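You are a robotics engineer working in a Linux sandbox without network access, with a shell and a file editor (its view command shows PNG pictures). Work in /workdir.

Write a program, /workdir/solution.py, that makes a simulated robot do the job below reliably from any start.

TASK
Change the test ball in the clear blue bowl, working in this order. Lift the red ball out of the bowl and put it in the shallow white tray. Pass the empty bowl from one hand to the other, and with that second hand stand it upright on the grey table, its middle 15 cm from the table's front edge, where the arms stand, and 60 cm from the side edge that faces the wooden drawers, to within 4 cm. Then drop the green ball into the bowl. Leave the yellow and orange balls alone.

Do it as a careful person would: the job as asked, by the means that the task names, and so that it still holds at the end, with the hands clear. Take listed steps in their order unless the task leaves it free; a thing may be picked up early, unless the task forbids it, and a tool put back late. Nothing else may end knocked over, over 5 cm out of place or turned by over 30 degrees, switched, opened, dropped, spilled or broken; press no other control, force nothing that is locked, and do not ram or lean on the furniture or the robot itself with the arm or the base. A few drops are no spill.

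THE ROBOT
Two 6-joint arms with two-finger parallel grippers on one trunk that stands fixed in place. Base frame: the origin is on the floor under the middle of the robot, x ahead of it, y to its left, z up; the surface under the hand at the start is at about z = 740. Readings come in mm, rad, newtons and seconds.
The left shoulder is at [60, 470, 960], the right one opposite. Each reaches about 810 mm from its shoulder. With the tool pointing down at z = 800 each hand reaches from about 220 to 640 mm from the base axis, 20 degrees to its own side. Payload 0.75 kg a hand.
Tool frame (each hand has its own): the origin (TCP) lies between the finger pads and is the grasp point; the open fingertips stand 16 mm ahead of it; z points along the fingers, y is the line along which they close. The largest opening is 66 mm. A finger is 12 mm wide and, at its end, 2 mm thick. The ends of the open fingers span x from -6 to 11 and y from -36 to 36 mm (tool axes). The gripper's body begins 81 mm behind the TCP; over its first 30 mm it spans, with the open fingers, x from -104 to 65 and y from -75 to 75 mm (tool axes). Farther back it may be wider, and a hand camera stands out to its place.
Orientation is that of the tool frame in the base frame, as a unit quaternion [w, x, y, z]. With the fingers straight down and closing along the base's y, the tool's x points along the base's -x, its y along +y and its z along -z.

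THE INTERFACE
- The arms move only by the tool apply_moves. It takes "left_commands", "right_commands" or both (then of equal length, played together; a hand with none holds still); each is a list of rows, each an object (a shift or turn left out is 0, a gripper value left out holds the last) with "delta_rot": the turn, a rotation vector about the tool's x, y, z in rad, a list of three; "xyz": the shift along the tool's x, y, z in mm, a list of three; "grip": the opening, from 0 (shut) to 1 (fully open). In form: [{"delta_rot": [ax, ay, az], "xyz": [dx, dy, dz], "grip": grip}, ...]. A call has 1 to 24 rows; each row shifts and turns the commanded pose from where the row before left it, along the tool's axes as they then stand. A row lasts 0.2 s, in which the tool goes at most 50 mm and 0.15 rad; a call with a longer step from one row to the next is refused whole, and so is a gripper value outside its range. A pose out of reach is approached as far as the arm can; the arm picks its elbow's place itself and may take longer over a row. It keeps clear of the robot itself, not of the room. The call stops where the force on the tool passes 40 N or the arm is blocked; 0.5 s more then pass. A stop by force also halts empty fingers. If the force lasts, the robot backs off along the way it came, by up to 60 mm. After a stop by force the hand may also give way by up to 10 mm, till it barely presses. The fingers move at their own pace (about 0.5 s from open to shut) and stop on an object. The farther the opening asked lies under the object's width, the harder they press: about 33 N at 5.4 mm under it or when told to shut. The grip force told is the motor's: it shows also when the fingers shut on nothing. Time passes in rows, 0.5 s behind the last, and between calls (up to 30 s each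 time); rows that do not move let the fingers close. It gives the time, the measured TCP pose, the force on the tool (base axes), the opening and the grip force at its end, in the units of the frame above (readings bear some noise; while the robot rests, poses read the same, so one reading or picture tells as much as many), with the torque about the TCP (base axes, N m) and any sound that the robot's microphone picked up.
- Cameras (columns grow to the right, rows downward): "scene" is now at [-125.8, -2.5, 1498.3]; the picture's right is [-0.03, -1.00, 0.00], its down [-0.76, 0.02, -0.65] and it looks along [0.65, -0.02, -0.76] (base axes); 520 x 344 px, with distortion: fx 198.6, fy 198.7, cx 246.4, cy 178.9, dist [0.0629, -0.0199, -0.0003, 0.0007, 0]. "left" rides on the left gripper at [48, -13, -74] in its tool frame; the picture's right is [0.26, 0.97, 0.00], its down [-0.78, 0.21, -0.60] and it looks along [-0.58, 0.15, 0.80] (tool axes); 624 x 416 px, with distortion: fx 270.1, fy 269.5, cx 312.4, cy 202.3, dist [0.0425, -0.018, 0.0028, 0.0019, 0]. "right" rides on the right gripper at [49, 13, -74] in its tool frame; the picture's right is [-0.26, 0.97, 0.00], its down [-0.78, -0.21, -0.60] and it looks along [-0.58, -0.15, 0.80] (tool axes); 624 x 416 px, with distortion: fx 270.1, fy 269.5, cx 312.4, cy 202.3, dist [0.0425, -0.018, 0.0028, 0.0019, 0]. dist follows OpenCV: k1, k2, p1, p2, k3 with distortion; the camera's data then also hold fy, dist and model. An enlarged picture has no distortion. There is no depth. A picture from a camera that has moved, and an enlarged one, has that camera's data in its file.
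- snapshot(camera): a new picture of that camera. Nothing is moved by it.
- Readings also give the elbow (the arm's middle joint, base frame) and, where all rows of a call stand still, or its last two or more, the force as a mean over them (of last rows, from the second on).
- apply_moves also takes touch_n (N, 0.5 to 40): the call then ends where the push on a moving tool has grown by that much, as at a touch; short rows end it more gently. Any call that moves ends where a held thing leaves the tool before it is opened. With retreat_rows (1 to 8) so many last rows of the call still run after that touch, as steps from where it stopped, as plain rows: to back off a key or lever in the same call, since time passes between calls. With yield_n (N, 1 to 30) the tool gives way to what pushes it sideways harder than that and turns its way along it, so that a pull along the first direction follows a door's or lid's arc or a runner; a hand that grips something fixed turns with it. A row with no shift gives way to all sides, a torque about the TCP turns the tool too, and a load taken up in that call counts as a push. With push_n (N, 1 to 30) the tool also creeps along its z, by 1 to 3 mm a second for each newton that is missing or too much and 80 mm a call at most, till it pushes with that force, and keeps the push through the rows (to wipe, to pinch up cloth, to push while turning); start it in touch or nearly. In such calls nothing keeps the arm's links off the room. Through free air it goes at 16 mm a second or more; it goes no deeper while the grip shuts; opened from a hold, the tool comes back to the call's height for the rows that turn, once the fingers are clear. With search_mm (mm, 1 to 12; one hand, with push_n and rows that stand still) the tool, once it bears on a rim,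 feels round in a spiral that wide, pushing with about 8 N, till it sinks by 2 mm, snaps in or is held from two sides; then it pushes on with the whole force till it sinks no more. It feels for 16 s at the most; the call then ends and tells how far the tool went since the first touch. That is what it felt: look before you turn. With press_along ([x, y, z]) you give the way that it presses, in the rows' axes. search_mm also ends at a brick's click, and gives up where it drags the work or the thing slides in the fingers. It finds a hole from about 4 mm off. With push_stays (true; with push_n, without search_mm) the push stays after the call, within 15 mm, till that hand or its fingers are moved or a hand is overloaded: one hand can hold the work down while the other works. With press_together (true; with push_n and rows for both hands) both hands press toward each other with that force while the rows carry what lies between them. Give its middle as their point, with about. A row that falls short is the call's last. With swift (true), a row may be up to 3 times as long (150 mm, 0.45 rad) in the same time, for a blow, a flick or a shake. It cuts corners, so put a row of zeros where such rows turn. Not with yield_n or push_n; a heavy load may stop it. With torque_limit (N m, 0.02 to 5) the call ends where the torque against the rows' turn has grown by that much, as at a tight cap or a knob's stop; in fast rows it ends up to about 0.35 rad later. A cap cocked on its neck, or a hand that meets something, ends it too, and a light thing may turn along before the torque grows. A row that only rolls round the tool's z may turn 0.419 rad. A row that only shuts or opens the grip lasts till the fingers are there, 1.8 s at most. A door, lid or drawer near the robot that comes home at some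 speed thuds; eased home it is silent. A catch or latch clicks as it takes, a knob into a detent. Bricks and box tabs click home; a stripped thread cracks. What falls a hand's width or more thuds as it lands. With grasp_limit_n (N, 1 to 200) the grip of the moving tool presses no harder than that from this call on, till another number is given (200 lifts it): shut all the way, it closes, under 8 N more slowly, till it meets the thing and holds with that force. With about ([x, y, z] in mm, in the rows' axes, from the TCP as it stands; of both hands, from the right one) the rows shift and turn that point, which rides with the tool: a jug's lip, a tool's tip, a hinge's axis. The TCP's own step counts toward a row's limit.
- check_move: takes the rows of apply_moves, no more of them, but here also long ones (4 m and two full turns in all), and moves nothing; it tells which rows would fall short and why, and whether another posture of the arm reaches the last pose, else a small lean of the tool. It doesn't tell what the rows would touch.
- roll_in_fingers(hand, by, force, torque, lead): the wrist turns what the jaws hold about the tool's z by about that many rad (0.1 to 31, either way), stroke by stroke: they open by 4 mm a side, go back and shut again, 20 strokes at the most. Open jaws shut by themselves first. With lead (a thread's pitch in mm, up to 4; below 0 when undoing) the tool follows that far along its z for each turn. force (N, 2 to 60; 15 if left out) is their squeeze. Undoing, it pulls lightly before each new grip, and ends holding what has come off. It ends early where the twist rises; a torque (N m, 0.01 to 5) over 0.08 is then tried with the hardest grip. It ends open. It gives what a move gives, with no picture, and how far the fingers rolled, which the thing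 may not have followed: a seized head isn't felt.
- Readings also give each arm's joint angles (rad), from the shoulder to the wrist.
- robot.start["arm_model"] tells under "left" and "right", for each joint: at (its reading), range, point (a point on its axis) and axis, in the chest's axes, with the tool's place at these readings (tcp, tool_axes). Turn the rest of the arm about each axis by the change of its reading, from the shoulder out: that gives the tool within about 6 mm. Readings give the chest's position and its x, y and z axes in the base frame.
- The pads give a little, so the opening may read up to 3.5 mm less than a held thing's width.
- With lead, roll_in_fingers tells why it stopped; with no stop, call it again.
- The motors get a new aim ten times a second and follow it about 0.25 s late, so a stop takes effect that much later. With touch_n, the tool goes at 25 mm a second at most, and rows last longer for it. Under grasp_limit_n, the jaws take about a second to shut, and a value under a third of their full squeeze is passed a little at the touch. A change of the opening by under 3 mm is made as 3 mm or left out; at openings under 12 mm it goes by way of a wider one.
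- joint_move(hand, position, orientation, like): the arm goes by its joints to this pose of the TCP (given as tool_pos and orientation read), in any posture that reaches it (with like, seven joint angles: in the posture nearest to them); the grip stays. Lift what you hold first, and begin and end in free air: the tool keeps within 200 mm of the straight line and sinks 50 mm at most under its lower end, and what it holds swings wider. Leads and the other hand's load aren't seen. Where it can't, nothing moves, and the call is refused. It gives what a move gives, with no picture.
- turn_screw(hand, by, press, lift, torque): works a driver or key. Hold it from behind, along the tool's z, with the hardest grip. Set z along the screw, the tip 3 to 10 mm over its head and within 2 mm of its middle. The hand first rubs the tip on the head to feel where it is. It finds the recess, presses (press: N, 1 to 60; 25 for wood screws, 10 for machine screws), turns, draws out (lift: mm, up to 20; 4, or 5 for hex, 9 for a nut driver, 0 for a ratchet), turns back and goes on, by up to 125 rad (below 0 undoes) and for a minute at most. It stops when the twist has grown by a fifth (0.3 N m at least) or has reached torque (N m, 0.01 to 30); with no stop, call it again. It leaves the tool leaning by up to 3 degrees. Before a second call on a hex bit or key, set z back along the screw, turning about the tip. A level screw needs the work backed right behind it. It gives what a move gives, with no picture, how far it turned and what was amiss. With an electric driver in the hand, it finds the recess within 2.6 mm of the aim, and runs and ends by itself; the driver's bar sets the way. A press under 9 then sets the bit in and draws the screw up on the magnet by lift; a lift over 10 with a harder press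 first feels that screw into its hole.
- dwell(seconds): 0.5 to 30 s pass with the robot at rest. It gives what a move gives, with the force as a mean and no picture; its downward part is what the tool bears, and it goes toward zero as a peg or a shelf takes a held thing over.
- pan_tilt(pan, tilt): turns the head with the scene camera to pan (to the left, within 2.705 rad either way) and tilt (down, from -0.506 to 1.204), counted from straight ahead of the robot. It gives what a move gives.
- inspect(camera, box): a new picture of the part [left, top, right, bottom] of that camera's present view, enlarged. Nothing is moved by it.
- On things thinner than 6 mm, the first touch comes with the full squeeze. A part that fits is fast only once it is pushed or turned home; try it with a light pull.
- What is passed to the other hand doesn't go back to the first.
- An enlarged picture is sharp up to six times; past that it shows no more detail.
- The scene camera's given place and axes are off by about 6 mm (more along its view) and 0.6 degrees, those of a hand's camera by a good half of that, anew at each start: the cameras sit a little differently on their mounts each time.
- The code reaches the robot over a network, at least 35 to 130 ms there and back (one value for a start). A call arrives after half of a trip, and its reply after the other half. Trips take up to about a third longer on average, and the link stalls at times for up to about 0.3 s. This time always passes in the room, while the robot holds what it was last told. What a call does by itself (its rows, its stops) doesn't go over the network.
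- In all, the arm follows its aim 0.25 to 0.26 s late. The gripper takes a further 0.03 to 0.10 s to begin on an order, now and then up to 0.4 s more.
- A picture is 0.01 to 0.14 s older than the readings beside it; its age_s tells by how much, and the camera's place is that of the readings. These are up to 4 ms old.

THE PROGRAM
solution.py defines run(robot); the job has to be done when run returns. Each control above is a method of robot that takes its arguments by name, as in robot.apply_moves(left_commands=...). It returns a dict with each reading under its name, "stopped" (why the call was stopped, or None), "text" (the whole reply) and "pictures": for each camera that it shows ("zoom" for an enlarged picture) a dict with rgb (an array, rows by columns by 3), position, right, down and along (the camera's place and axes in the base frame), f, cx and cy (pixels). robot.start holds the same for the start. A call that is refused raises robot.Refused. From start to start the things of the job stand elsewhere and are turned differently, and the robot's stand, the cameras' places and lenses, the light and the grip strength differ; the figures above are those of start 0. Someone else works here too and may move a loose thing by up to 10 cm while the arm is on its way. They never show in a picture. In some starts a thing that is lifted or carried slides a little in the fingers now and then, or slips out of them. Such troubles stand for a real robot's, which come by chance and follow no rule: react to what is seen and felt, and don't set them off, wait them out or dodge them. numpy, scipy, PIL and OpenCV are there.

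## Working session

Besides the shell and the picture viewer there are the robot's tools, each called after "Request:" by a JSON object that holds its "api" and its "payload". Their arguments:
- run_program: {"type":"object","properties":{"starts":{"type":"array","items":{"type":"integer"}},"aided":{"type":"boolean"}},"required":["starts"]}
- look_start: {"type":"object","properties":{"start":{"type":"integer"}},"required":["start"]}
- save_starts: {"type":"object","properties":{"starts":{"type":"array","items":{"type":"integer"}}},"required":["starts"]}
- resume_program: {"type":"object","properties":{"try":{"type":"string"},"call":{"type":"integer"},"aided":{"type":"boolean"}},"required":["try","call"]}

Start 0 reads:
t: 0.0
left_tool_pos: [311.8, 167.9, 1052.8]
left_orientation: [-0.004, 0.001, 1.0, 0.004]
left_wrist_force: [-0.4, 0.7, 1.1]
left_ft_torque: [-0.01, 0.01, -0.05]
left_grip_width: 65.9
left_grasp_force: 0.0
left_joint angles: [0.876, 0.122, 0.0, 1.442, 0.0, 1.59, 0.873]
left_elbow: [120.9, 397.0, 1251.0]
right_tool_pos: [267.3, -111.9, 1074.5]
right_orientation: [-0.003, -0.002, 1.0, -0.005]
right_wrist_force: [-0.3, 0.4, 0.2]
right_ft_torque: [-0.03, 0.01, 0.0]
right_grip_width: 65.9
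right_grasp_force: 0.0
right_joint angles: [1.045, 0.199, 0.0, 1.265, 0.0, 1.689, 1.042]
right_elbow: [119.1, -368.0, 1242.1]
chest position: [0.2, 0.1, 960.0]
chest axes: [[1.0, 0.0, 0.0], [0.0, 1.0, 0.0], [0.0, 0.0, 1.0]]
head pan, tilt: [-0.031, 0.864]
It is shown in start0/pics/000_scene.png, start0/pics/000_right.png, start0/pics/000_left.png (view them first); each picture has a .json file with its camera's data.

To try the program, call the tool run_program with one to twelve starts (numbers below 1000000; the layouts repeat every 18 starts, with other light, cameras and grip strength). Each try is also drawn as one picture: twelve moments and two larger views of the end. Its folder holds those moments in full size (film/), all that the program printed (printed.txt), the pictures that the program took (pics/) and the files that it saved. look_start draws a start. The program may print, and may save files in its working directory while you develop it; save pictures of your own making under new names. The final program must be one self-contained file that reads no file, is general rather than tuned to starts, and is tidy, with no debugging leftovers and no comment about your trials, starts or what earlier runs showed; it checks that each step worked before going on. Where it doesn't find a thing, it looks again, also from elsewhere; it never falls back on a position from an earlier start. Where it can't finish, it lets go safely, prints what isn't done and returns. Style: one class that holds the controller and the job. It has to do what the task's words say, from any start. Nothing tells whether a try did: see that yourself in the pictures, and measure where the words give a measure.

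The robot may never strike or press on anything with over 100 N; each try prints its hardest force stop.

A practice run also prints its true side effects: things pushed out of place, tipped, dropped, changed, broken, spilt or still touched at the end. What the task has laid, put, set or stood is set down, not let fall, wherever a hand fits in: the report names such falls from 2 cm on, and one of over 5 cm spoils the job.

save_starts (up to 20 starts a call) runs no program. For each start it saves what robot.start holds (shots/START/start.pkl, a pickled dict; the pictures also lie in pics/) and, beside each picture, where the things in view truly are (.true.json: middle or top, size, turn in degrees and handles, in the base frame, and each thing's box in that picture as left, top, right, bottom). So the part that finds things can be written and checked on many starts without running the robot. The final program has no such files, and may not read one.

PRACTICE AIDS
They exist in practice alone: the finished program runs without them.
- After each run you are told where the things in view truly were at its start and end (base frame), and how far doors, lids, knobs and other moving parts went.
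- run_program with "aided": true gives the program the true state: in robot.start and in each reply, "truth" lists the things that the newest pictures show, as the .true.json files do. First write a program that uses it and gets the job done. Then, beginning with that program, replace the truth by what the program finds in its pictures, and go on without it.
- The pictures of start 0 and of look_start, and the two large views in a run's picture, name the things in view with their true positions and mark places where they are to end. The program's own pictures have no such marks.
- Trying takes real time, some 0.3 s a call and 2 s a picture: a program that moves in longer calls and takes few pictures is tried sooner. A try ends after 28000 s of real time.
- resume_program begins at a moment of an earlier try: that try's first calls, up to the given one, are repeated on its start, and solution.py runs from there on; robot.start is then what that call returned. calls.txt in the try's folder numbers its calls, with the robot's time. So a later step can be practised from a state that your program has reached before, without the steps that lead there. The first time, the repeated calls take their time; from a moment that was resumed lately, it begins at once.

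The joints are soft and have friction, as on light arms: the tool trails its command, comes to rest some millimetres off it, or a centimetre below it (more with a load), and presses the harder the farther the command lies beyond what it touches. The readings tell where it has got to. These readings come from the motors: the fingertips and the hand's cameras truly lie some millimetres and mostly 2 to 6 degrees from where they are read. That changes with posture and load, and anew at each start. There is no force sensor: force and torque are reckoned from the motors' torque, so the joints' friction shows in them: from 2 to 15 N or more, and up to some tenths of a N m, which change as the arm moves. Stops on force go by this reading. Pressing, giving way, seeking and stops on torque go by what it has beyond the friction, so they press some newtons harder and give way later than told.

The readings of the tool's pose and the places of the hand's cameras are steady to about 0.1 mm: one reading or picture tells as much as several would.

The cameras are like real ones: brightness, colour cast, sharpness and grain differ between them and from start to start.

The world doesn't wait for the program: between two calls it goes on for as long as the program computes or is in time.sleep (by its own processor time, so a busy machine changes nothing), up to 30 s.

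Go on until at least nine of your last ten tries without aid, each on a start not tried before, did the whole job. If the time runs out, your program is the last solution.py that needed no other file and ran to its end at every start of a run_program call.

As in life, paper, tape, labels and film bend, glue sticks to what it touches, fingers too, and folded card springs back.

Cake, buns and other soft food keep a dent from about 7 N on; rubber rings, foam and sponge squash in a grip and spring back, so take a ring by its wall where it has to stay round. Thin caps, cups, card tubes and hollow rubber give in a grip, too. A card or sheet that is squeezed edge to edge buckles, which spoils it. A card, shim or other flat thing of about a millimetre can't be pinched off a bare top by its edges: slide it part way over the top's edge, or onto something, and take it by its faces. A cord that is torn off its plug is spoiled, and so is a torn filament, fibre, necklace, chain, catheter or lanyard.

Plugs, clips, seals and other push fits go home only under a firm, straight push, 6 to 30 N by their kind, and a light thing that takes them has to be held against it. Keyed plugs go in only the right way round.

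```bash
cd /workdir; ls -laR . | head -50; for f in start0/pics/*.json; do echo $f; cat $f; echo; done; nproc; python3 -V; pip list 2>/dev/null | head -60
```

```text
.:
total 16
drwxr-xr-x  4 agent agent 4096 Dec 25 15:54 .
drwxr-xr-x 22 root  root  4096 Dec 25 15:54 ..
drwxr-xr-x  2 agent agent 4096 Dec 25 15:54 pics
drwxr-xr-x  3 agent agent 4096 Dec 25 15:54 start0

./pics:
total 8
drwxr-xr-x 2 agent agent 4096 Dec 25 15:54 .
drwxr-xr-x 4 agent agent 4096 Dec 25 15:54 ..

./start0:
total 12
drwxr-xr-x 3 agent agent 4096 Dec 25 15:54 .
drwxr-xr-x 4 agent agent 4096 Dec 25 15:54 ..
drwxr-xr-x 2 agent agent 4096 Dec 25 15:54 pics

./start0/pics:
total 912
drwxr-xr-x 2 agent agent   4096 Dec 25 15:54 .
drwxr-xr-x 3 agent agent   4096 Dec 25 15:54 ..
-rw-r--r-- 1 agent agent    272 Jan  1  1970 000_left.json
-rw-r--r-- 1 agent agent 353892 Jan  1  1970 000_left.png
-rw-r--r-- 1 agent agent    274 Jan  1  1970 000_right.json
-rw-r--r-- 1 agent agent 286333 Jan  1  1970 000_right.png
-rw-r--r-- 1 agent agent    276 Jan  1  1970 000_scene.json
-rw-r--r-- 1 agent agent 267292 Jan  1  1970 000_scene.png
start0/pics/000_left.json
{"position": [263.0, 153.8, 1126.5], "right": [-0.2545, 0.9671, 0.0107], "down": [0.7797, 0.1986, 0.5938], "along": [0.572, 0.1595, -0.8045], "f": 270.1, "cx": 312.4, "cy": 202.3, "fy": 269.5, "dist": [0.0425, -0.018, 0.0028, 0.0019, 0], "model": "radial", "age_s": 0.054}
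start0/pics/000_right.json
{"position": [219.8, -98.7, 1148.6], "right": [0.2532, 0.9674, -0.0105], "down": [0.7792, -0.1975, 0.5949], "along": [0.5734, -0.1589, -0.8038], "f": 270.1, "cx": 312.4, "cy": 202.3, "fy": 269.5, "dist": [0.0425, -0.018, 0.0028, 0.0019, 0], "model": "radial", "age_s": 0.03}
start0/pics/000_scene.json
{"position": [-125.8, -2.5, 1498.3], "right": [-0.0317, -0.9995, 0.0], "down": [-0.7603, 0.0241, -0.6492], "along": [0.6488, -0.0206, -0.7606], "f": 198.6, "cx": 246.4, "cy": 178.9, "fy": 198.7, "dist": [0.0629, -0.0199, -0.0003, 0.0007, 0], "model": "radial", "age_s": 0.025}
2
Python 3.13.15
```

View /workdir/start0/pics/000_scene.png

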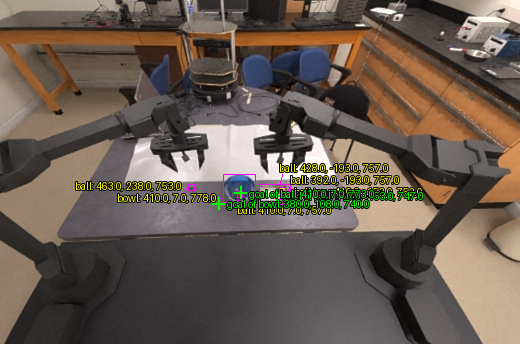

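View /workdir/start0/pics/000_left.png

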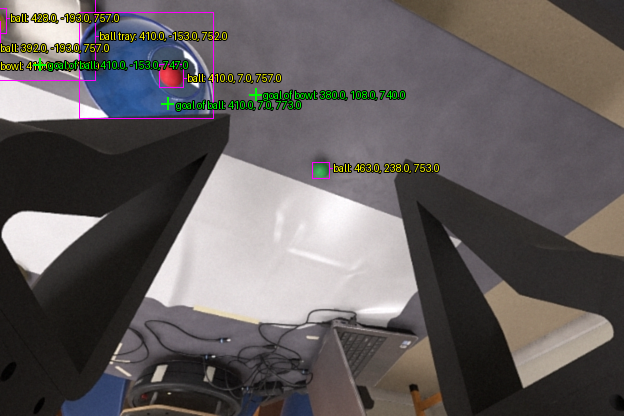

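View /workdir/start0/pics/000_right.png

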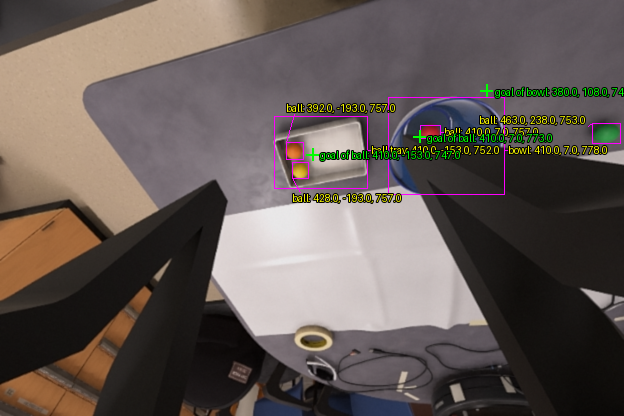

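Request:
{"api": "save_starts", "payload": {"starts": [0,1,2,3,4,5,6,7,8,9,10,11,12,13,14,15,16,17]}}

```text
shots/0: start.pkl, pics/000_scene.true.json, pics/000_right.true.json, pics/000_left.true.json
shots/1: start.pkl, pics/000_scene.true.json, pics/000_right.true.json, pics/000_left.true.json
shots/2: start.pkl, pics/000_scene.true.json, pics/000_right.true.json, pics/000_left.true.json
shots/3: start.pkl, pics/000_scene.true.json, pics/000_right.true.json, pics/000_left.true.json
shots/4: start.pkl, pics/000_scene.true.json, pics/000_right.true.json, pics/000_left.true.json
shots/5: start.pkl, pics/000_scene.true.json, pics/000_right.true.json, pics/000_left.true.json
shots/6: start.pkl, pics/000_scene.true.json, pics/000_right.true.json, pics/000_left.true.json
shots/7: start.pkl, pics/000_scene.true.json, pics/000_right.true.json, pics/000_left.true.json
shots/8: start.pkl, pics/000_scene.true.json, pics/000_right.true.json, pics/000_left.true.json
shots/9: start.pkl, pics/000_scene.true.json, pics/000_right.true.json, pics/000_left.true.json
shots/10: start.pkl, pics/000_scene.true.json, pics/000_right.true.json, pics/000_left.true.json
shots/11: start.pkl, pics/000_scene.true.json, pics/000_right.true.json, pics/000_left.true.json
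shots/12: start.pkl, pics/000_scene.true.json, pics/000_right.true.json, pics/000_left.true.json
shots/13: start.pkl, pics/000_scene.true.json, pics/000_right.true.json, pics/000_left.true.json
shots/14: start.pkl, pics/000_scene.true.json, pics/000_right.true.json, pics/000_left.true.json
shots/15: start.pkl, pics/000_scene.true.json, pics/000_right.true.json, pics/000_left.true.json
shots/16: start.pkl, pics/000_scene.true.json, pics/000_right.true.json, pics/000_left.true.json
shots/17: start.pkl, pics/000_scene.true.json, pics/000_right.true.json, pics/000_left.true.json
```

```bash
cd /workdir; python3 -c "
import numpy, scipy, cv2, PIL
print(numpy.__version__, scipy.__version__, cv2.__version__, PIL.__version__)
try:
    import matplotlib; print('mpl')
except Exception as e: print(e)
"; free -g
```

```text
2.3.5 1.16.1 4.12.0 12.3.0
No module named 'matplotlib'
               total        used        free      shared  buff/cache   available
Mem:               3           0           3           0           0           3
Swap:              0           0           0
```

```bash
cd /workdir; ls shots/0 shots/0/pics; cat shots/0/pics/000_scene.true.json; echo; python3 -c "
import pickle,pprint
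d=pickle.load(open('shots/0/start.pkl','rb'))
for k,v in d.items():
    if k=='pictures':
        for c,p in v.items(): print(c,{a:(b if a!='rgb' else b.shape) for a,b in p.items()})
    else: print(k, v)
"
```

```text
shots/0:
pics
start.pkl

shots/0/pics:
000_left.json
000_left.png
000_left.true.json
000_right.json
000_right.png
000_right.true.json
000_scene.json
000_scene.png
000_scene.true.json
{"time_s": 0.0, "things": [{"name": "ball", "centre": [410.0, 7.0, 757.0], "size": [26.0, 26.0, 26.0], "yaw": -90.0, "tilt": 0, "foot_top_z": [744.0, 770.0], "box": [237, 191, 242, 197]}, {"name": "ball tray", "centre": [410.0, -153.0, 752.0], "size": [130.0, 90.0, 25.0], "yaw": -90.0, "tilt": 0, "foot_top_z": [740.0, 765.0], "box": [259, 184, 290, 204]}, {"name": "bowl", "centre": [410.0, 7.0, 778.0], "size": [134.0, 131.0, 77.0], "yaw": -90.0, "tilt": 0, "foot_top_z": [740.0, 817.0], "box": [223, 174, 255, 202]}, {"name": "table front strip", "top": [370.0, 118.0, 740.0], "size": [1140.0, 250.0], "yaw": -90.0}, {"name": "ball", "centre": [463.0, 238.0, 753.0], "size": [26.0, 26.0, 26.0], "yaw": -52.0, "tilt": 0, "foot_top_z": [740.0, 766.0], "box": [188, 184, 194, 190]}, {"name": "ball", "centre": [392.0, -193.0, 757.0], "size": [26.0, 26.0, 26.0], "yaw": -90.0, "tilt": 0, "foot_top_z": [744.0, 770.0], "box": [280, 193, 286, 199]}, {"name": "ball", "centre": [428.0, -193.0, 757.0], "size": [26.0, 26.0, 26.0], "yaw": -90.0, "tilt": 0, "foot_top_z": [744.0, 770.0], "box": [279, 187, 285, 192]}]}
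stopped None
text t: 0.0
left_tool_pos: [311.8, 167.9, 1052.8]
left_orientation: [-0.004, 0.001, 1.0, 0.004]
left_wrist_force: [-0.4, 0.7, 1.1]
left_ft_torque: [-0.01, 0.01, -0.05]
left_grip_width: 65.9
left_grasp_force: 0.0
left_joint angles: [0.876, 0.122, 0.0, 1.442, 0.0, 1.59, 0.873]
left_elbow: [120.9, 397.0, 1251.0]
right_tool_pos: [267.3, -111.9, 1074.5]
right_orientation: [-0.003, -0.002, 1.0, -0.005]
right_wrist_force: [-0.3, 0.4, 0.2]
right_ft_torque: [-0.03, 0.01, 0.0]
right_grip_width: 65.9
right_grasp_force: 0.0
right_joint angles: [1.045, 0.199, 0.0, 1.265, 0.0, 1.689, 1.042]
right_elbow: [119.1, -368.0, 1242.1]
chest position: [0.2, 0.1, 960.0]
chest axes: [[1.0, 0.0, 0.0], [0.0, 1.0, 0.0], [0.0, 0.0, 1.0]]
head pan, tilt: [-0.031, 0.864]
t 0.0
left_tool_pos [311.8, 167.9, 1052.8]
left_orientation [-0.004, 0.001, 1.0, 0.004]
left_wrist_force [-0.4, 0.7, 1.1]
left_ft_torque [-0.01, 0.01, -0.05]
left_grip_width 65.9
left_grasp_force 0.0
left_joint angles [0.876, 0.122, 0.0, 1.442, 0.0, 1.59, 0.873]
left_elbow [120.9, 397.0, 1251.0]
right_tool_pos [267.3, -111.9, 1074.5]
right_orientation [-0.003, -0.002, 1.0, -0.005]
right_wrist_force [-0.3, 0.4, 0.2]
right_ft_torque [-0.03, 0.01, 0.0]
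right_grip_width 65.9
right_grasp_force 0.0
right_joint angles [1.045, 0.199, 0.0, 1.265, 0.0, 1.689, 1.042]
right_elbow [119.1, -368.0, 1242.1]
chest position [0.2, 0.1, 960.0]
chest axes [[1.0, 0.0, 0.0], [0.0, 1.0, 0.0], [0.0, 0.0, 1.0]]
head pan, tilt [-0.031, 0.864]
scene {'position': array([-125.8,   -2.5, 1498.3]), 'right': array([-0.0317, -0.9995,  0.    ]), 'down': array([-0.7603,  0.0241, -0.6492]), 'along': array([ 0.6488, -0.0206, -0.7606]), 'f': 198.6, 'cx': 246.4, 'cy': 178.9, 'fy': 198.7, 'dist': array([ 0.0629, -0.0199, -0.0003,  0.0007,  0.    ]), 'model': 'radial', 'age_s': 0.025, 'rgb': (344, 520, 3)}
right {'position': array([ 219.8,  -98.7, 1148.6]), 'right': array([ 0.2532,  0.9674, -0.0105]), 'down': array([ 0.7792, -0.1975,  0.5949]), 'along': array([ 0.5734, -0.1589, -0.8038]), 'f': 270.1, 'cx': 312.4, 'cy': 202.3, 'fy': 269.5, 'dist': array([ 0.0425, -0.018 ,  0.0028,  0.0019,  0.    ]), 'model': 'radial', 'age_s': 0.03, 'rgb': (416, 624, 3)}
left {'position': array([ 263. ,  153.8, 1126.5]), 'right': array([-0.2545,  0.9671,  0.0107]), 'down': array([0.7797, 0.1986, 0.5938]), 'along': array([ 0.572 ,  0.1595, -0.8045]), 'f': 270.1, 'cx': 312.4, 'cy': 202.3, 'fy': 269.5, 'dist': array([ 0.0425, -0.018 ,  0.0028,  0.0019,  0.    ]), 'model': 'radial', 'age_s': 0.054, 'rgb': (416, 624, 3)}
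arm_model {'left': {'at': [0.87581, 0.12182, 0.0, 1.44217, 0.0007, 1.58912, 0.87319], 'range': [[-3.05433, 3.05433], [-1.81514, 1.22173], [0.0, 0.0], [0.03491, 3.10669], [-3.05433, 3.05433], [-1.8326, 2.19911], [-3.05433, 3.05433]], 'point': [[60.0, 470.0, -48.0], [60.0, 470.0, 0.0], [60.0, 470.0, 0.0], [121.2, 396.6, 290.5], [249.3, 243.0, 291.9], [313.3, 166.2, 292.5], [312.5, 167.1, 187.8]], 'axis': [[0.0, 0.0, -1.0], [0.768, 0.6404, 0.0], [0.0, 0.0, 0.0], [0.768, 0.6404, 0.0], [-0.6404, 0.768, -0.0067], [0.768, 0.6404, -0.0006], [0.008, -0.0086, 0.9999]], 'slides': [False, False, False, False, False, False, False], 'tcp': [311.8, 167.9, 92.8], 'tool_axes': [[-1.0, 0.0017, 0.0072], [0.0017, 1.0, 0.0086], [-0.0072, 0.0086, -0.9999]]}, 'right': {'at': [1.04598, 0.19932, 0.0, 1.26536, 0.00052, 1.68896, 1.04231], 'range': [[-3.05433, 3.05433], [-1.81514, 1.22173], [0.0, 0.0], [0.03491, 3.10669], [-3.05433, 3.05433], [-1.8326, 2.19911], [-3.05433, 3.05433]], 'point': [[60.0, -470.0, -48.1], [60.0, -470.0, 0.0], [60.0, -470.0, 0.0], [119.0, -368.1, 282.3], [218.7, -196.0, 303.5], [268.5, -109.9, 314.1], [267.8, -111.0, 209.3]], 'axis': [[0.0, 0.0, 1.0], [-0.8654, 0.5011, 0.0], [0.0, 0.0, 0.0], [-0.8654, 0.5011, 0.0], [0.4982, 0.8605, 0.106], [-0.8654, 0.501, 0.0006], [-0.0065, -0.0101, -0.9999]], 'slides': [False, False, False, False, False, False, False], 'tcp': [267.3, -111.9, 114.3], 'tool_axes': [[-1.0, -0.0029, 0.0058], [-0.003, 0.9999, -0.0101], [-0.0057, -0.0101, -0.9999]]}}
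```

```bash
cd /workdir; cat > summ.py <<'E'
import json,pickle,sys
for s in map(int,sys.argv[1:]):
    d=pickle.load(open(f'shots/{s}/start.pkl','rb'))
    print('---',s,d['left_tool_pos'],d['right_tool_pos'],d['head pan, tilt'],d['chest position'],d['pictures']['scene']['position'],d['pictures']['scene']['f'])
    t=json.load(open(f'shots/{s}/pics/000_scene.true.json'))
    for th in t['things']:
        print('   ',th['name'],th.get('centre',th.get('top')),th['size'],th['yaw'])
E
python3 summ.py $(seq 0 17)
python3 - <<'E'
from PIL import Image
ims=[Image.open(f'/workdir/shots/{s}/pics/000_scene.png') for s in range(18)]
print({i.size for i in ims})
W,H=ims[0].size
for k in range(2):
    m=Image.new('RGB',(W*3,H*3))
    for i in range(9): m.paste(ims[k*9+i],((i%3)*W,(i//3)*H))
    m.save(f'/tmp/m{k}.png')
E
```

```text
--- 0 [311.8, 167.9, 1052.8] [267.3, -111.9, 1074.5] [-0.031, 0.864] [0.2, 0.1, 960.0] [-125.8   -2.5 1498.3] 198.6
    ball [410.0, 7.0, 757.0] [26.0, 26.0, 26.0] -90.0
    ball tray [410.0, -153.0, 752.0] [130.0, 90.0, 25.0] -90.0
    bowl [410.0, 7.0, 778.0] [134.0, 131.0, 77.0] -90.0
    table front strip [370.0, 118.0, 740.0] [1140.0, 250.0] -90.0
    ball [463.0, 238.0, 753.0] [26.0, 26.0, 26.0] -52.0
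    ball [392.0, -193.0, 757.0] [26.0, 26.0, 26.0] -90.0
    ball [428.0, -193.0, 757.0] [26.0, 26.0, 26.0] -90.0
--- 1 [348.1, 66.4, 1032.4] [393.3, -334.8, 1076.8] [-0.229, 0.923] [0.2, 0.0, 960.1] [-131.2  -17.6 1493.6] 239.3
    ball [410.0, -148.0, 757.0] [26.0, 26.0, 26.0] -90.0
    ball tray [410.0, -308.0, 752.0] [130.0, 90.0, 25.0] -90.0
    bowl [410.0, -148.0, 778.0] [134.0, 131.0, 77.0] -90.0
    table front strip [370.0, 118.0, 740.0] [1140.0, 250.0] -90.0
    ball [422.0, 15.0, 753.0] [26.0, 26.0, 26.0] -9.0
    ball [392.0, -348.0, 757.0] [26.0, 26.0, 26.0] -90.0
    ball [428.0, -348.0, 757.0] [26.0, 26.0, 26.0] -90.0
--- 2 [332.0, 121.0, 1002.4] [328.5, -131.3, 1002.8] [-0.141, 0.967] [-0.2, -0.1, 960.1] [-132.7  -10.5 1490.3] 266.6
    ball [360.0, -57.0, 757.0] [26.0, 26.0, 26.0] -90.0
    ball tray [360.0, -217.0, 752.0] [130.0, 90.0, 25.0] -90.0
    bowl [360.0, -57.0, 778.0] [134.0, 131.0, 77.0] -90.0
    table front strip [320.0, 218.0, 740.0] [1140.0, 250.0] -90.0
    ball [426.0, 124.0, 753.0] [26.0, 26.0, 26.0] 87.0
    ball [342.0, -257.0, 757.0] [26.0, 26.0, 26.0] -90.0
    ball [378.0, -257.0, 757.0] [26.0, 26.0, 26.0] -90.0
{(520, 344)}Traceback (most recent call last):
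  File "/workdir/summ.py", line 7, in <module>
    print('   ',th['name'],th.get('centre',th.get('top')),th['size'],th['yaw'])
                                                          ~~^^^^^^^^
KeyError: 'size'
```

View /tmp/m0.png

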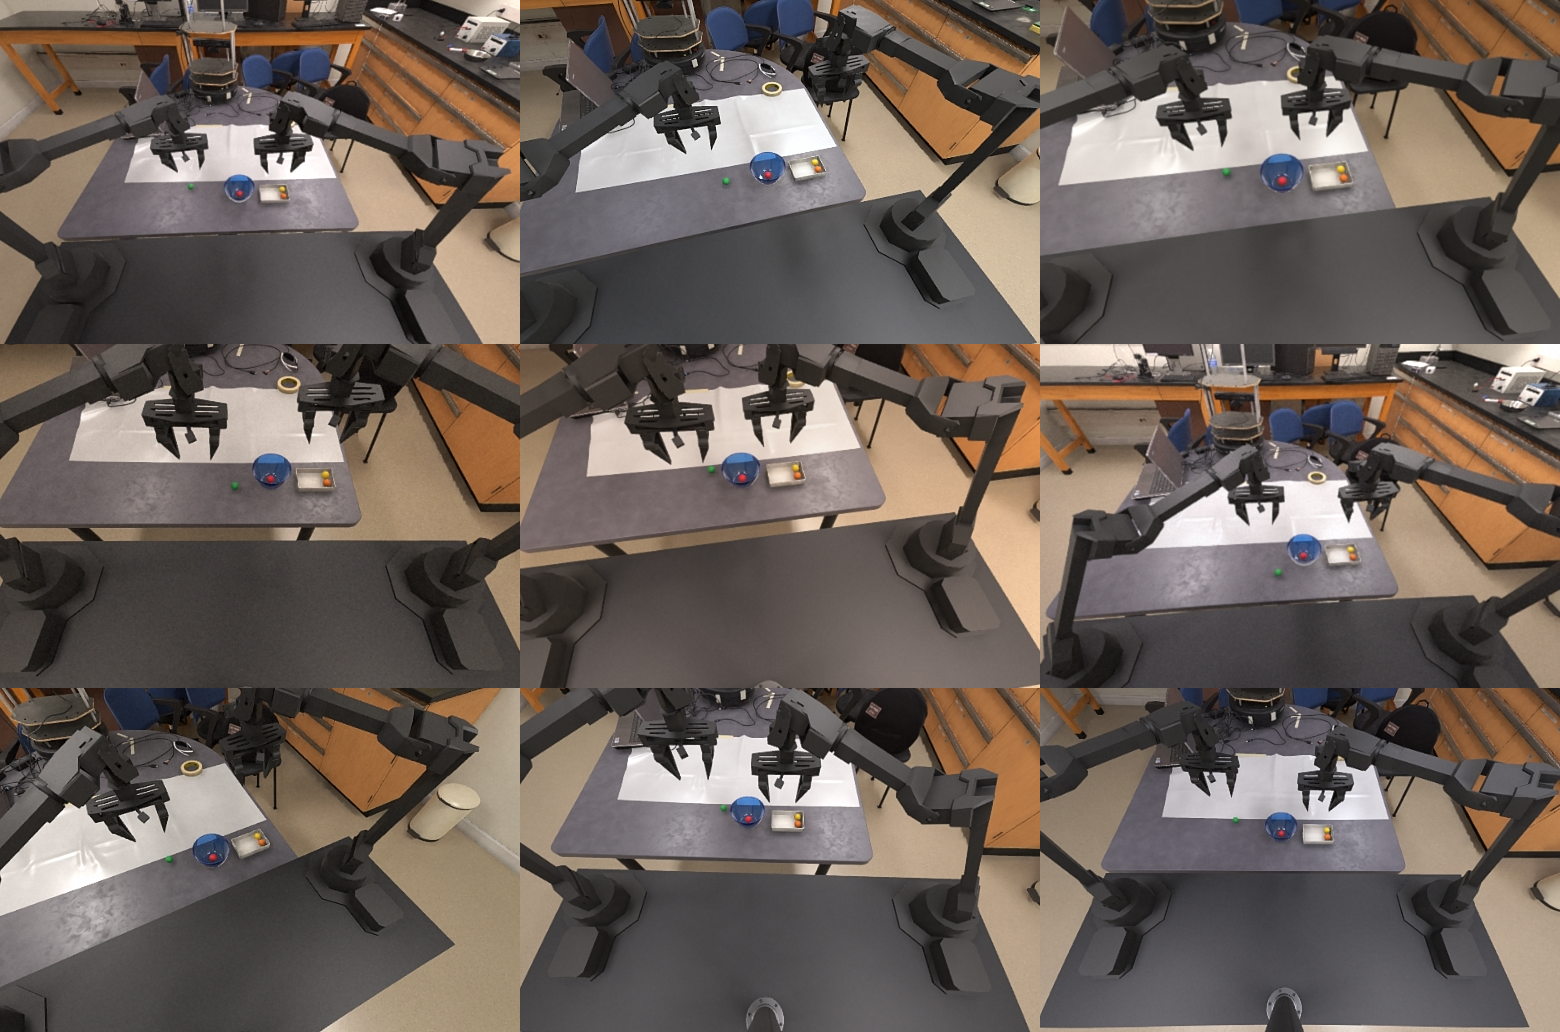

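View /tmp/m1.png

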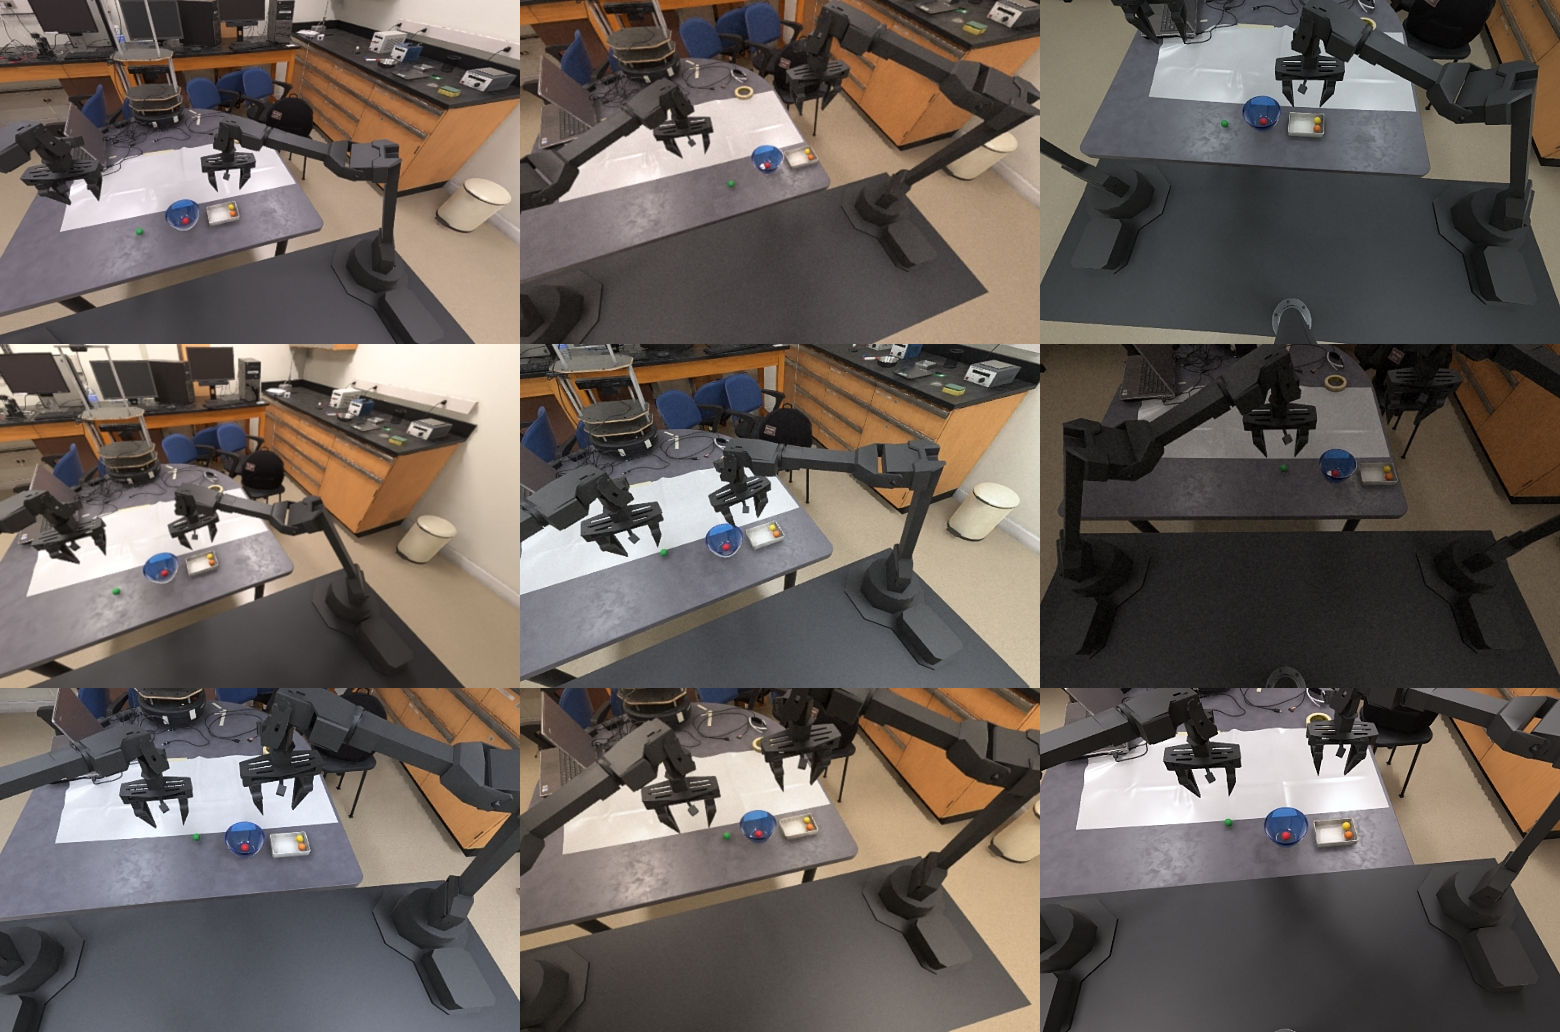

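```bash
cd /workdir; cat > summ.py <<'E'
import json,pickle,sys
for s in map(int,sys.argv[1:]):
    d=pickle.load(open(f'shots/{s}/start.pkl','rb'))
    print('---',s,d['left_tool_pos'],d['right_tool_pos'],d['head pan, tilt'],d['pictures']['scene']['position'],d['pictures']['scene']['f'],d['pictures']['left']['f'],d['pictures']['left']['rgb'].shape)
    t=json.load(open(f'shots/{s}/pics/000_scene.true.json'))
    for th in t['things']:
        if 'size' not in th: print('   ',th); continue
        print('   ',th['name'],th.get('centre',th.get('top')),th['size'],th['yaw'],end=';')
    print()
E
python3 summ.py $(seq 0 17)
```

```text
--- 0 [311.8, 167.9, 1052.8] [267.3, -111.9, 1074.5] [-0.031, 0.864] [-125.8   -2.5 1498.3] 198.6 270.1 (416, 624, 3)
    ball [410.0, 7.0, 757.0] [26.0, 26.0, 26.0] -90.0;    ball tray [410.0, -153.0, 752.0] [130.0, 90.0, 25.0] -90.0;    bowl [410.0, 7.0, 778.0] [134.0, 131.0, 77.0] -90.0;    table front strip [370.0, 118.0, 740.0] [1140.0, 250.0] -90.0;    ball [463.0, 238.0, 753.0] [26.0, 26.0, 26.0] -52.0;    ball [392.0, -193.0, 757.0] [26.0, 26.0, 26.0] -90.0;    ball [428.0, -193.0, 757.0] [26.0, 26.0, 26.0] -90.0;
--- 1 [348.1, 66.4, 1032.4] [393.3, -334.8, 1076.8] [-0.229, 0.923] [-131.2  -17.6 1493.6] 239.3 270.1 (416, 624, 3)
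    ball [410.0, -148.0, 757.0] [26.0, 26.0, 26.0] -90.0;    ball tray [410.0, -308.0, 752.0] [130.0, 90.0, 25.0] -90.0;    bowl [410.0, -148.0, 778.0] [134.0, 131.0, 77.0] -90.0;    table front strip [370.0, 118.0, 740.0] [1140.0, 250.0] -90.0;    ball [422.0, 15.0, 753.0] [26.0, 26.0, 26.0] -9.0;    ball [392.0, -348.0, 757.0] [26.0, 26.0, 26.0] -90.0;    ball [428.0, -348.0, 757.0] [26.0, 26.0, 26.0] -90.0;
--- 2 [332.0, 121.0, 1002.4] [328.5, -131.3, 1002.8] [-0.141, 0.967] [-132.7  -10.5 1490.3] 266.6 270.1 (416, 624, 3)
    ball [360.0, -57.0, 757.0] [26.0, 26.0, 26.0] -90.0;    ball tray [360.0, -217.0, 752.0] [130.0, 90.0, 25.0] -90.0;    bowl [360.0, -57.0, 778.0] [134.0, 131.0, 77.0] -90.0;    table front strip [320.0, 218.0, 740.0] [1140.0, 250.0] -90.0;    ball [426.0, 124.0, 753.0] [26.0, 26.0, 26.0] 87.0;    ball [342.0, -257.0, 757.0] [26.0, 26.0, 26.0] -90.0;    ball [378.0, -257.0, 757.0] [26.0, 26.0, 26.0] -90.0;    {'name': 'plastic table sheet', 'centre': [675.0, 150.0, 741.0], 'corners': [[904.0, -379.0, 740.0], [799.0, 695.0, 752.0], [459.0, 662.0, 740.0], [456.0, -380.0, 740.0]], 'top_z': 754.0, 'own_corners': [[459.0, 662.0, 740.0], [456.0, -380.0, 740.0], [904.0, -379.0, 740.0], [905.0, 487.0, 740.0]], 'lies_open': 1.0, 'box': [17, 74, 329, 186]}

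--- 3 [269.0, 107.8, 1082.4] [305.5, -179.9, 1089.2] [-0.009, 1.056] [-1.3810e+02 -7.0000e-01  1.4838e+03] 256.0 270.1 (416, 624, 3)
    ball [460.0, -92.0, 757.0] [26.0, 26.0, 26.0] -90.0;    ball tray [460.0, -252.0, 752.0] [130.0, 90.0, 25.0] -90.0;    bowl [460.0, -92.0, 778.0] [134.0, 131.0, 77.0] -90.0;    table front strip [420.0, 218.0, 740.0] [1140.0, 250.0] -90.0;    ball [433.0, 36.0, 753.0] [26.0, 26.0, 26.0] 167.0;    ball [442.0, -292.0, 757.0] [26.0, 26.0, 26.0] -90.0;    ball [478.0, -292.0, 757.0] [26.0, 26.0, 26.0] -90.0;
--- 4 [269.6, 107.5, 1078.6] [339.3, -100.0, 1038.9] [-0.136, 1.063] [-139.2   -9.3 1483.4] 251.0 270.1 (416, 624, 3)
    ball [460.0, -1.0, 757.0] [26.0, 26.0, 26.0] -90.0;    ball tray [460.0, -161.0, 752.0] [130.0, 90.0, 25.0] -90.0;    bowl [460.0, -1.0, 778.0] [134.0, 131.0, 77.0] -90.0;    table front strip [420.0, 118.0, 740.0] [1140.0, 250.0] -90.0;    ball [520.0, 109.0, 753.0] [26.0, 26.0, 26.0] -90.0;    ball [442.0, -201.0, 757.0] [26.0, 26.0, 26.0] -90.0;    ball [478.0, -201.0, 757.0] [26.0, 26.0, 26.0] -90.0;
--- 5 [351.2, 45.4, 1034.2] [335.5, -249.7, 1041.7] [-0.059, 0.796] [-122.3   -5.  1503.9] 219.9 270.1 (416, 624, 3)
    ball [410.0, -106.0, 757.0] [26.0, 26.0, 26.0] -90.0;    ball tray [410.0, -266.0, 752.0] [130.0, 90.0, 25.0] -90.0;    bowl [410.0, -106.0, 778.0] [134.0, 131.0, 77.0] -90.0;    table front strip [370.0, 168.0, 740.0] [1140.0, 250.0] -90.0;    ball [342.0, 0.0, 753.0] [26.0, 26.0, 26.0] -147.0;    ball [392.0, -306.0, 757.0] [26.0, 26.0, 26.0] -90.0;    ball [428.0, -306.0, 757.0] [26.0, 26.0, 26.0] -90.0;
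--- 6 [289.9, 17.6, 1061.4] [310.9, -279.8, 1101.4] [-0.464, 1.004] [-142.   -32.5 1487.6] 229.7 270.1 (416, 624, 3)
    ball [360.0, -143.0, 757.0] [26.0, 26.0, 26.0] -90.0;    ball tray [360.0, -303.0, 752.0] [130.0, 90.0, 25.0] -90.0;    bowl [360.0, -143.0, 778.0] [134.0, 131.0, 77.0] -90.0;    table front strip [320.0, 168.0, 740.0] [1140.0, 250.0] -90.0;    ball [428.0, 8.0, 753.0] [26.0, 26.0, 26.0] 24.0;    ball [342.0, -343.0, 757.0] [26.0, 26.0, 26.0] -90.0;    ball [378.0, -343.0, 757.0] [26.0, 26.0, 26.0] -90.0;
--- 7 [301.8, 186.4, 1112.5] [288.7, -30.7, 1062.2] [0.023, 1.082] [-140.     1.5 1482. ] 226.8 270.1 (416, 624, 3)
    ball [460.0, 90.0, 757.0] [26.0, 26.0, 26.0] -90.0;    ball tray [460.0, -70.0, 752.0] [130.0, 90.0, 25.0] -90.0;    bowl [460.0, 90.0, 778.0] [134.0, 131.0, 77.0] -90.0;    table front strip [420.0, 218.0, 740.0] [1140.0, 250.0] -90.0;    ball [520.0, 200.0, 753.0] [26.0, 26.0, 26.0] -90.0;    ball [442.0, -110.0, 757.0] [26.0, 26.0, 26.0] -90.0;    ball [478.0, -110.0, 757.0] [26.0, 26.0, 26.0] -90.0;
--- 8 [366.6, 201.0, 1024.9] [335.0, -114.2, 1002.0] [0.003, 1.087] [-1.4030e+02  3.0000e-01  1.4817e+03] 204.4 270.1 (416, 624, 3)
    ball [410.0, 16.0, 757.0] [26.0, 26.0, 26.0] -90.0;    ball tray [410.0, -144.0, 752.0] [130.0, 90.0, 25.0] -90.0;    bowl [410.0, 16.0, 778.0] [134.0, 131.0, 77.0] -90.0;    table front strip [370.0, 118.0, 740.0] [1140.0, 250.0] -90.0;    ball [486.0, 224.0, 753.0] [26.0, 26.0, 26.0] -120.0;    ball [392.0, -184.0, 757.0] [26.0, 26.0, 26.0] -90.0;    ball [428.0, -184.0, 757.0] [26.0, 26.0, 26.0] -90.0;
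--- 9 [371.1, 290.6, 1069.7] [338.7, -103.5, 1043.4] [-0.274, 0.747] [-122.9  -23.7 1508.3] 213.9 270.1 (416, 624, 3)
    ball [460.0, 76.0, 757.0] [26.0, 26.0, 26.0] -90.0;    ball tray [460.0, -84.0, 752.0] [130.0, 90.0, 25.0] -90.0;    bowl [460.0, 76.0, 778.0] [134.0, 131.0, 77.0] -90.0;    table front strip [420.0, 118.0, 740.0] [1140.0, 250.0] -90.0;    ball [461.0, 256.0, 753.0] [26.0, 26.0, 26.0] -141.0;    ball [442.0, -124.0, 757.0] [26.0, 26.0, 26.0] -90.0;    ball [478.0, -124.0, 757.0] [26.0, 26.0, 26.0] -90.0;
--- 10 [350.1, 52.4, 1001.6] [294.9, -297.4, 1119.1] [-0.328, 0.958] [-135.5  -24.4 1491. ] 211.1 270.1 (416, 624, 3)
    ball [410.0, -208.0, 757.0] [26.0, 26.0, 26.0] -90.0;    ball tray [410.0, -368.0, 752.0] [130.0, 90.0, 25.0] -90.0;    bowl [410.0, -208.0, 778.0] [134.0, 131.0, 77.0] -90.0;    table front strip [370.0, 168.0, 740.0] [1140.0, 250.0] -90.0;    ball [369.0, -36.0, 753.0] [26.0, 26.0, 26.0] 128.0;    ball [392.0, -408.0, 757.0] [26.0, 26.0, 26.0] -90.0;    ball [428.0, -408.0, 757.0] [26.0, 26.0, 26.0] -90.0;
--- 11 [393.0, 339.3, 1083.1] [289.9, 0.5, 1000.6] [0.086, 1.145] [-144.9    5.4 1478. ] 236.1 270.1 (416, 624, 3)
    ball [410.0, 144.0, 757.0] [26.0, 26.0, 26.0] -90.0;    ball tray [410.0, -16.0, 752.0] [130.0, 90.0, 25.0] -90.0;    bowl [410.0, 144.0, 778.0] [134.0, 131.0, 77.0] -90.0;    table front strip [370.0, 168.0, 740.0] [1140.0, 250.0] -90.0;    ball [393.0, 287.0, 753.0] [26.0, 26.0, 26.0] 20.0;    ball [392.0, -56.0, 757.0] [26.0, 26.0, 26.0] -90.0;    ball [428.0, -56.0, 757.0] [26.0, 26.0, 26.0] -90.0;
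--- 12 [401.1, 255.8, 1023.1] [349.7, -53.9, 1001.2] [-0.367, 0.735] [-125.   -31.5 1509.3] 200.4 270.1 (416, 624, 3)
    ball [460.0, 109.0, 757.0] [26.0, 26.0, 26.0] -90.0;    ball tray [460.0, -51.0, 752.0] [130.0, 90.0, 25.0] -90.0;    bowl [460.0, 109.0, 778.0] [134.0, 131.0, 77.0] -90.0;    table front strip [420.0, 168.0, 740.0] [1140.0, 250.0] -90.0;    ball [447.0, 291.0, 753.0] [26.0, 26.0, 26.0] -52.0;    ball [442.0, -91.0, 757.0] [26.0, 26.0, 26.0] -90.0;    ball [478.0, -91.0, 757.0] [26.0, 26.0, 26.0] -90.0;
--- 13 [335.4, 114.4, 1028.0] [318.1, -154.9, 1028.1] [-0.4, 0.822] [-130.   -32.5 1501.9] 246.1 270.1 (416, 624, 3)
    ball [460.0, -111.0, 757.0] [26.0, 26.0, 26.0] -90.0;    ball tray [460.0, -271.0, 752.0] [130.0, 90.0, 25.0] -90.0;    bowl [460.0, -111.0, 778.0] [134.0, 131.0, 77.0] -90.0;    table front strip [420.0, 118.0, 740.0] [1140.0, 250.0] -90.0;    ball [533.0, 107.0, 753.0] [26.0, 26.0, 26.0] -21.0;    ball [442.0, -311.0, 757.0] [26.0, 26.0, 26.0] -90.0;    ball [478.0, -311.0, 757.0] [26.0, 26.0, 26.0] -90.0;
--- 14 [289.8, 12.9, 1049.9] [376.0, -297.1, 1068.0] [-0.012, 1.072] [-1.3920e+02 -8.0000e-01  1.4828e+03] 239.6 270.1 (416, 624, 3)
    ball [460.0, -195.0, 757.0] [26.0, 26.0, 26.0] -90.0;    ball tray [460.0, -355.0, 752.0] [130.0, 90.0, 25.0] -90.0;    bowl [460.0, -195.0, 778.0] [134.0, 131.0, 77.0] -90.0;    table front strip [420.0, 168.0, 740.0] [1140.0, 250.0] -90.0;    ball [492.0, 0.0, 753.0] [26.0, 26.0, 26.0] -17.0;    ball [442.0, -395.0, 757.0] [26.0, 26.0, 26.0] -90.0;    ball [478.0, -395.0, 757.0] [26.0, 26.0, 26.0] -90.0;
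--- 15 [327.5, 135.6, 1003.0] [265.4, -116.1, 1089.9] [-0.108, 0.998] [-134.6   -7.8 1488. ] 253.2 270.1 (416, 624, 3)
    ball [410.0, -60.0, 757.0] [26.0, 26.0, 26.0] -90.0;    ball tray [410.0, -220.0, 752.0] [130.0, 90.0, 25.0] -90.0;    bowl [410.0, -60.0, 778.0] [134.0, 131.0, 77.0] -90.0;    table front strip [370.0, 168.0, 740.0] [1140.0, 250.0] -90.0;    ball [479.0, 111.0, 753.0] [26.0, 26.0, 26.0] -73.0;    ball [392.0, -260.0, 757.0] [26.0, 26.0, 26.0] -90.0;    ball [428.0, -260.0, 757.0] [26.0, 26.0, 26.0] -90.0;
--- 16 [287.3, 40.0, 1048.2] [290.4, -203.2, 1118.2] [-0.26, 1.014] [-137.4  -18.5 1486.9] 244.7 270.1 (416, 624, 3)
    ball [460.0, -144.0, 757.0] [26.0, 26.0, 26.0] -90.0;    ball tray [460.0, -304.0, 752.0] [130.0, 90.0, 25.0] -90.0;    bowl [460.0, -144.0, 778.0] [134.0, 131.0, 77.0] -90.0;    table front strip [420.0, 118.0, 740.0] [1140.0, 250.0] -90.0;    ball [485.0, -24.0, 753.0] [26.0, 26.0, 26.0] 170.0;    ball [442.0, -344.0, 757.0] [26.0, 26.0, 26.0] -90.0;    ball [478.0, -344.0, 757.0] [26.0, 26.0, 26.0] -90.0;
--- 17 [335.0, 114.0, 1001.8] [378.4, -178.9, 1002.2] [-0.105, 1.07] [-139.4   -7.  1482.9] 272.4 270.1 (416, 624, 3)
    ball [360.0, -60.0, 757.0] [26.0, 26.0, 26.0] -90.0;    ball tray [360.0, -220.0, 752.0] [130.0, 90.0, 25.0] -90.0;    bowl [360.0, -60.0, 778.0] [134.0, 131.0, 77.0] -90.0;    table front strip [320.0, 168.0, 740.0] [1140.0, 250.0] -90.0;    ball [435.0, 124.0, 753.0] [26.0, 26.0, 26.0] -22.0;    ball [378.0, -260.0, 757.0] [26.0, 26.0, 26.0] -90.0;    ball [342.0, -260.0, 757.0] [26.0, 26.0, 26.0] -90.0;    {'name': 'plastic table sheet', 'centre': [675.0, 100.0, 741.0], 'corners': [[904.0, -429.0, 740.0], [799.0, 645.0, 752.0], [459.0, 612.0, 740.0], [456.0, -430.0, 740.0]], 'top_z': 754.0, 'own_corners':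 [[459.0, 612.0, 740.0], [456.0, -430.0, 740.0], [904.0, -429.0, 740.0], [905.0, 437.0, 740.0]], 'lies_open': 1.0, 'box': [34, 35, 350, 143]}
```

Request:
{"api": "look_start", "payload": {"start": 2}}

```text
t: 0.0
left_tool_pos: [332.0, 121.0, 1002.4]
left_orientation: [-0.004, 0.001, 1.0, 0.004]
left_wrist_force: [0.1, -0.1, -0.6]
left_ft_torque: [-0.03, -0.03, -0.01]
left_grip_width: 66.0
left_grasp_force: 0.2
left_joint angles: [0.908, 0.302, 0.0, 1.358, 0.002, 1.496, 0.904]
left_elbow: [150.0, 355.0, 1229.1]
right_tool_pos: [328.5, -131.3, 1002.8]
right_orientation: [-0.003, -0.001, 1.0, -0.004]
right_wrist_force: [0.5, 0.3, 0.3]
right_ft_torque: [-0.02, 0.03, 0.02]
right_grip_width: 66.0
right_grasp_force: 0.0
right_joint angles: [0.901, 0.265, 0.0, 1.41, 0.0, 1.477, 0.897]
right_elbow: [144.2, -362.8, 1234.0]
chest position: [-0.2, -0.1, 960.1]
chest axes: [[1.0, -0.0002, 0.0], [0.0002, 1.0, 0.0], [0.0, 0.0, 1.0]]
head pan, tilt: [-0.141, 0.967]
pictures: runs/002_start2/pics/000_scene.png, runs/002_start2/pics/000_right.png, runs/002_start2/pics/000_left.png
```

View /workdir/runs/002_start2/pics/000_scene.png

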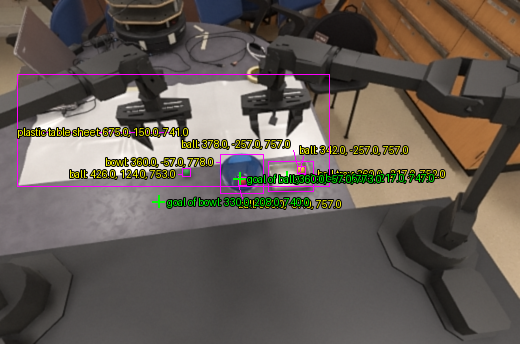

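View /workdir/runs/002_start2/pics/000_right.png

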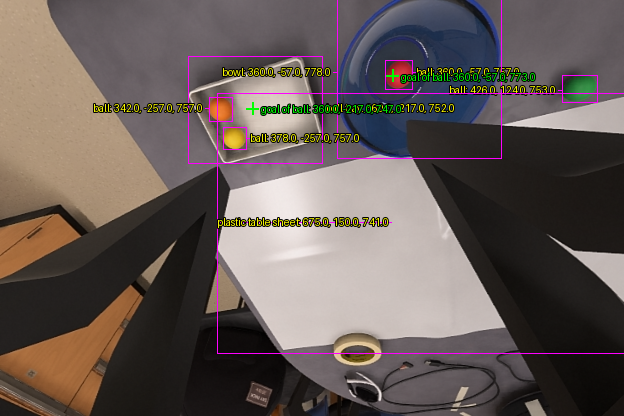

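View /workdir/runs/002_start2/pics/000_left.png

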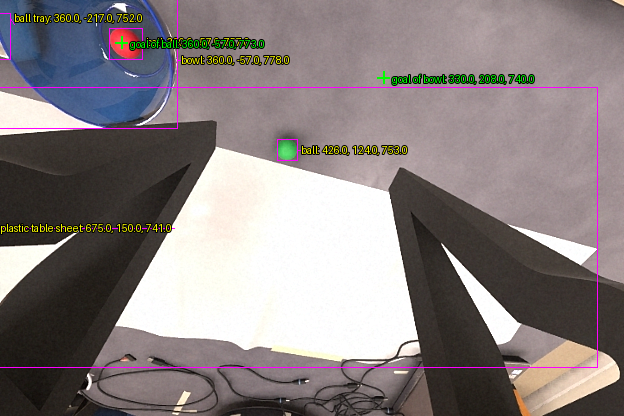

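```bash
cd /workdir; cat > solution.py <<'E'
import numpy as np, pickle, time
from scipy.spatial.transform import Rotation as Rot
def run(robot):
    log=[]
    def show(tag,r):
        print(tag, r['t'], list(r['pictures'].keys()), r['stopped'])
        for h in ('left','right'):
            if h+'_tool_pos' in r: print('   ',h,r[h+'_tool_pos'],r[h+'_orientation'],r[h+'_wrist_force'],r[h+'_grip_width'])
        log.append((tag,r))
    print(robot.start.keys())
    print(robot.start.get('truth'))
    r=robot.inspect(camera='scene',box=[200,130,350,220]); print(r['text']); print({k:v for k,v in r['pictures']['zoom'].items() if k!='rgb'},r['pictures']['zoom']['rgb'].shape, r.keys())
    r=robot.inspect(camera='scene',box=[215,60,335,150])
    r=robot.inspect(camera='right',box=[150,60,480,280]);print({k:v for k,v in r['pictures']['zoom'].items() if k!='rgb'},r['pictures']['zoom']['rgb'].shape, r.keys())
    r=robot.apply_moves(right_commands=[{}]*2); show('still',r); print(r['text'])
    for i in range(3):
        r=robot.apply_moves(right_commands=[{'xyz':[0,0,20]}]); show('down20',r)
    for i in range(3):
        r=robot.apply_moves(right_commands=[{'xyz':[0,0,-20]}]); show('up20',r)
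    for i in range(4):
        r=robot.apply_moves(right_commands=[{'xyz':[0,2,0]}]); show('y2',r)
    r=robot.dwell(seconds=1); show('dwell',r)
    r=robot.check_move(right_commands=[{'xyz':[0,400,0]}]); print(r)
    r=robot.apply_moves(right_commands=[{'xyz':[-10,-10,-10],'delta_rot':[0,0,-0.14]}]*11); show('rot',r)
    r=robot.apply_moves(right_commands=[{'delta_rot':[0.14,0,0]}]*5); show('rot',r)
    r=robot.snapshot(camera='scene'); print(r['text'], r.keys())
    r=robot.inspect(camera='scene',box=[215,30,395,150])
    r=robot.pan_tilt(pan=0,tilt=1.0); show('pan',r); print(r['text'])
E
```

```text
(no output)
```

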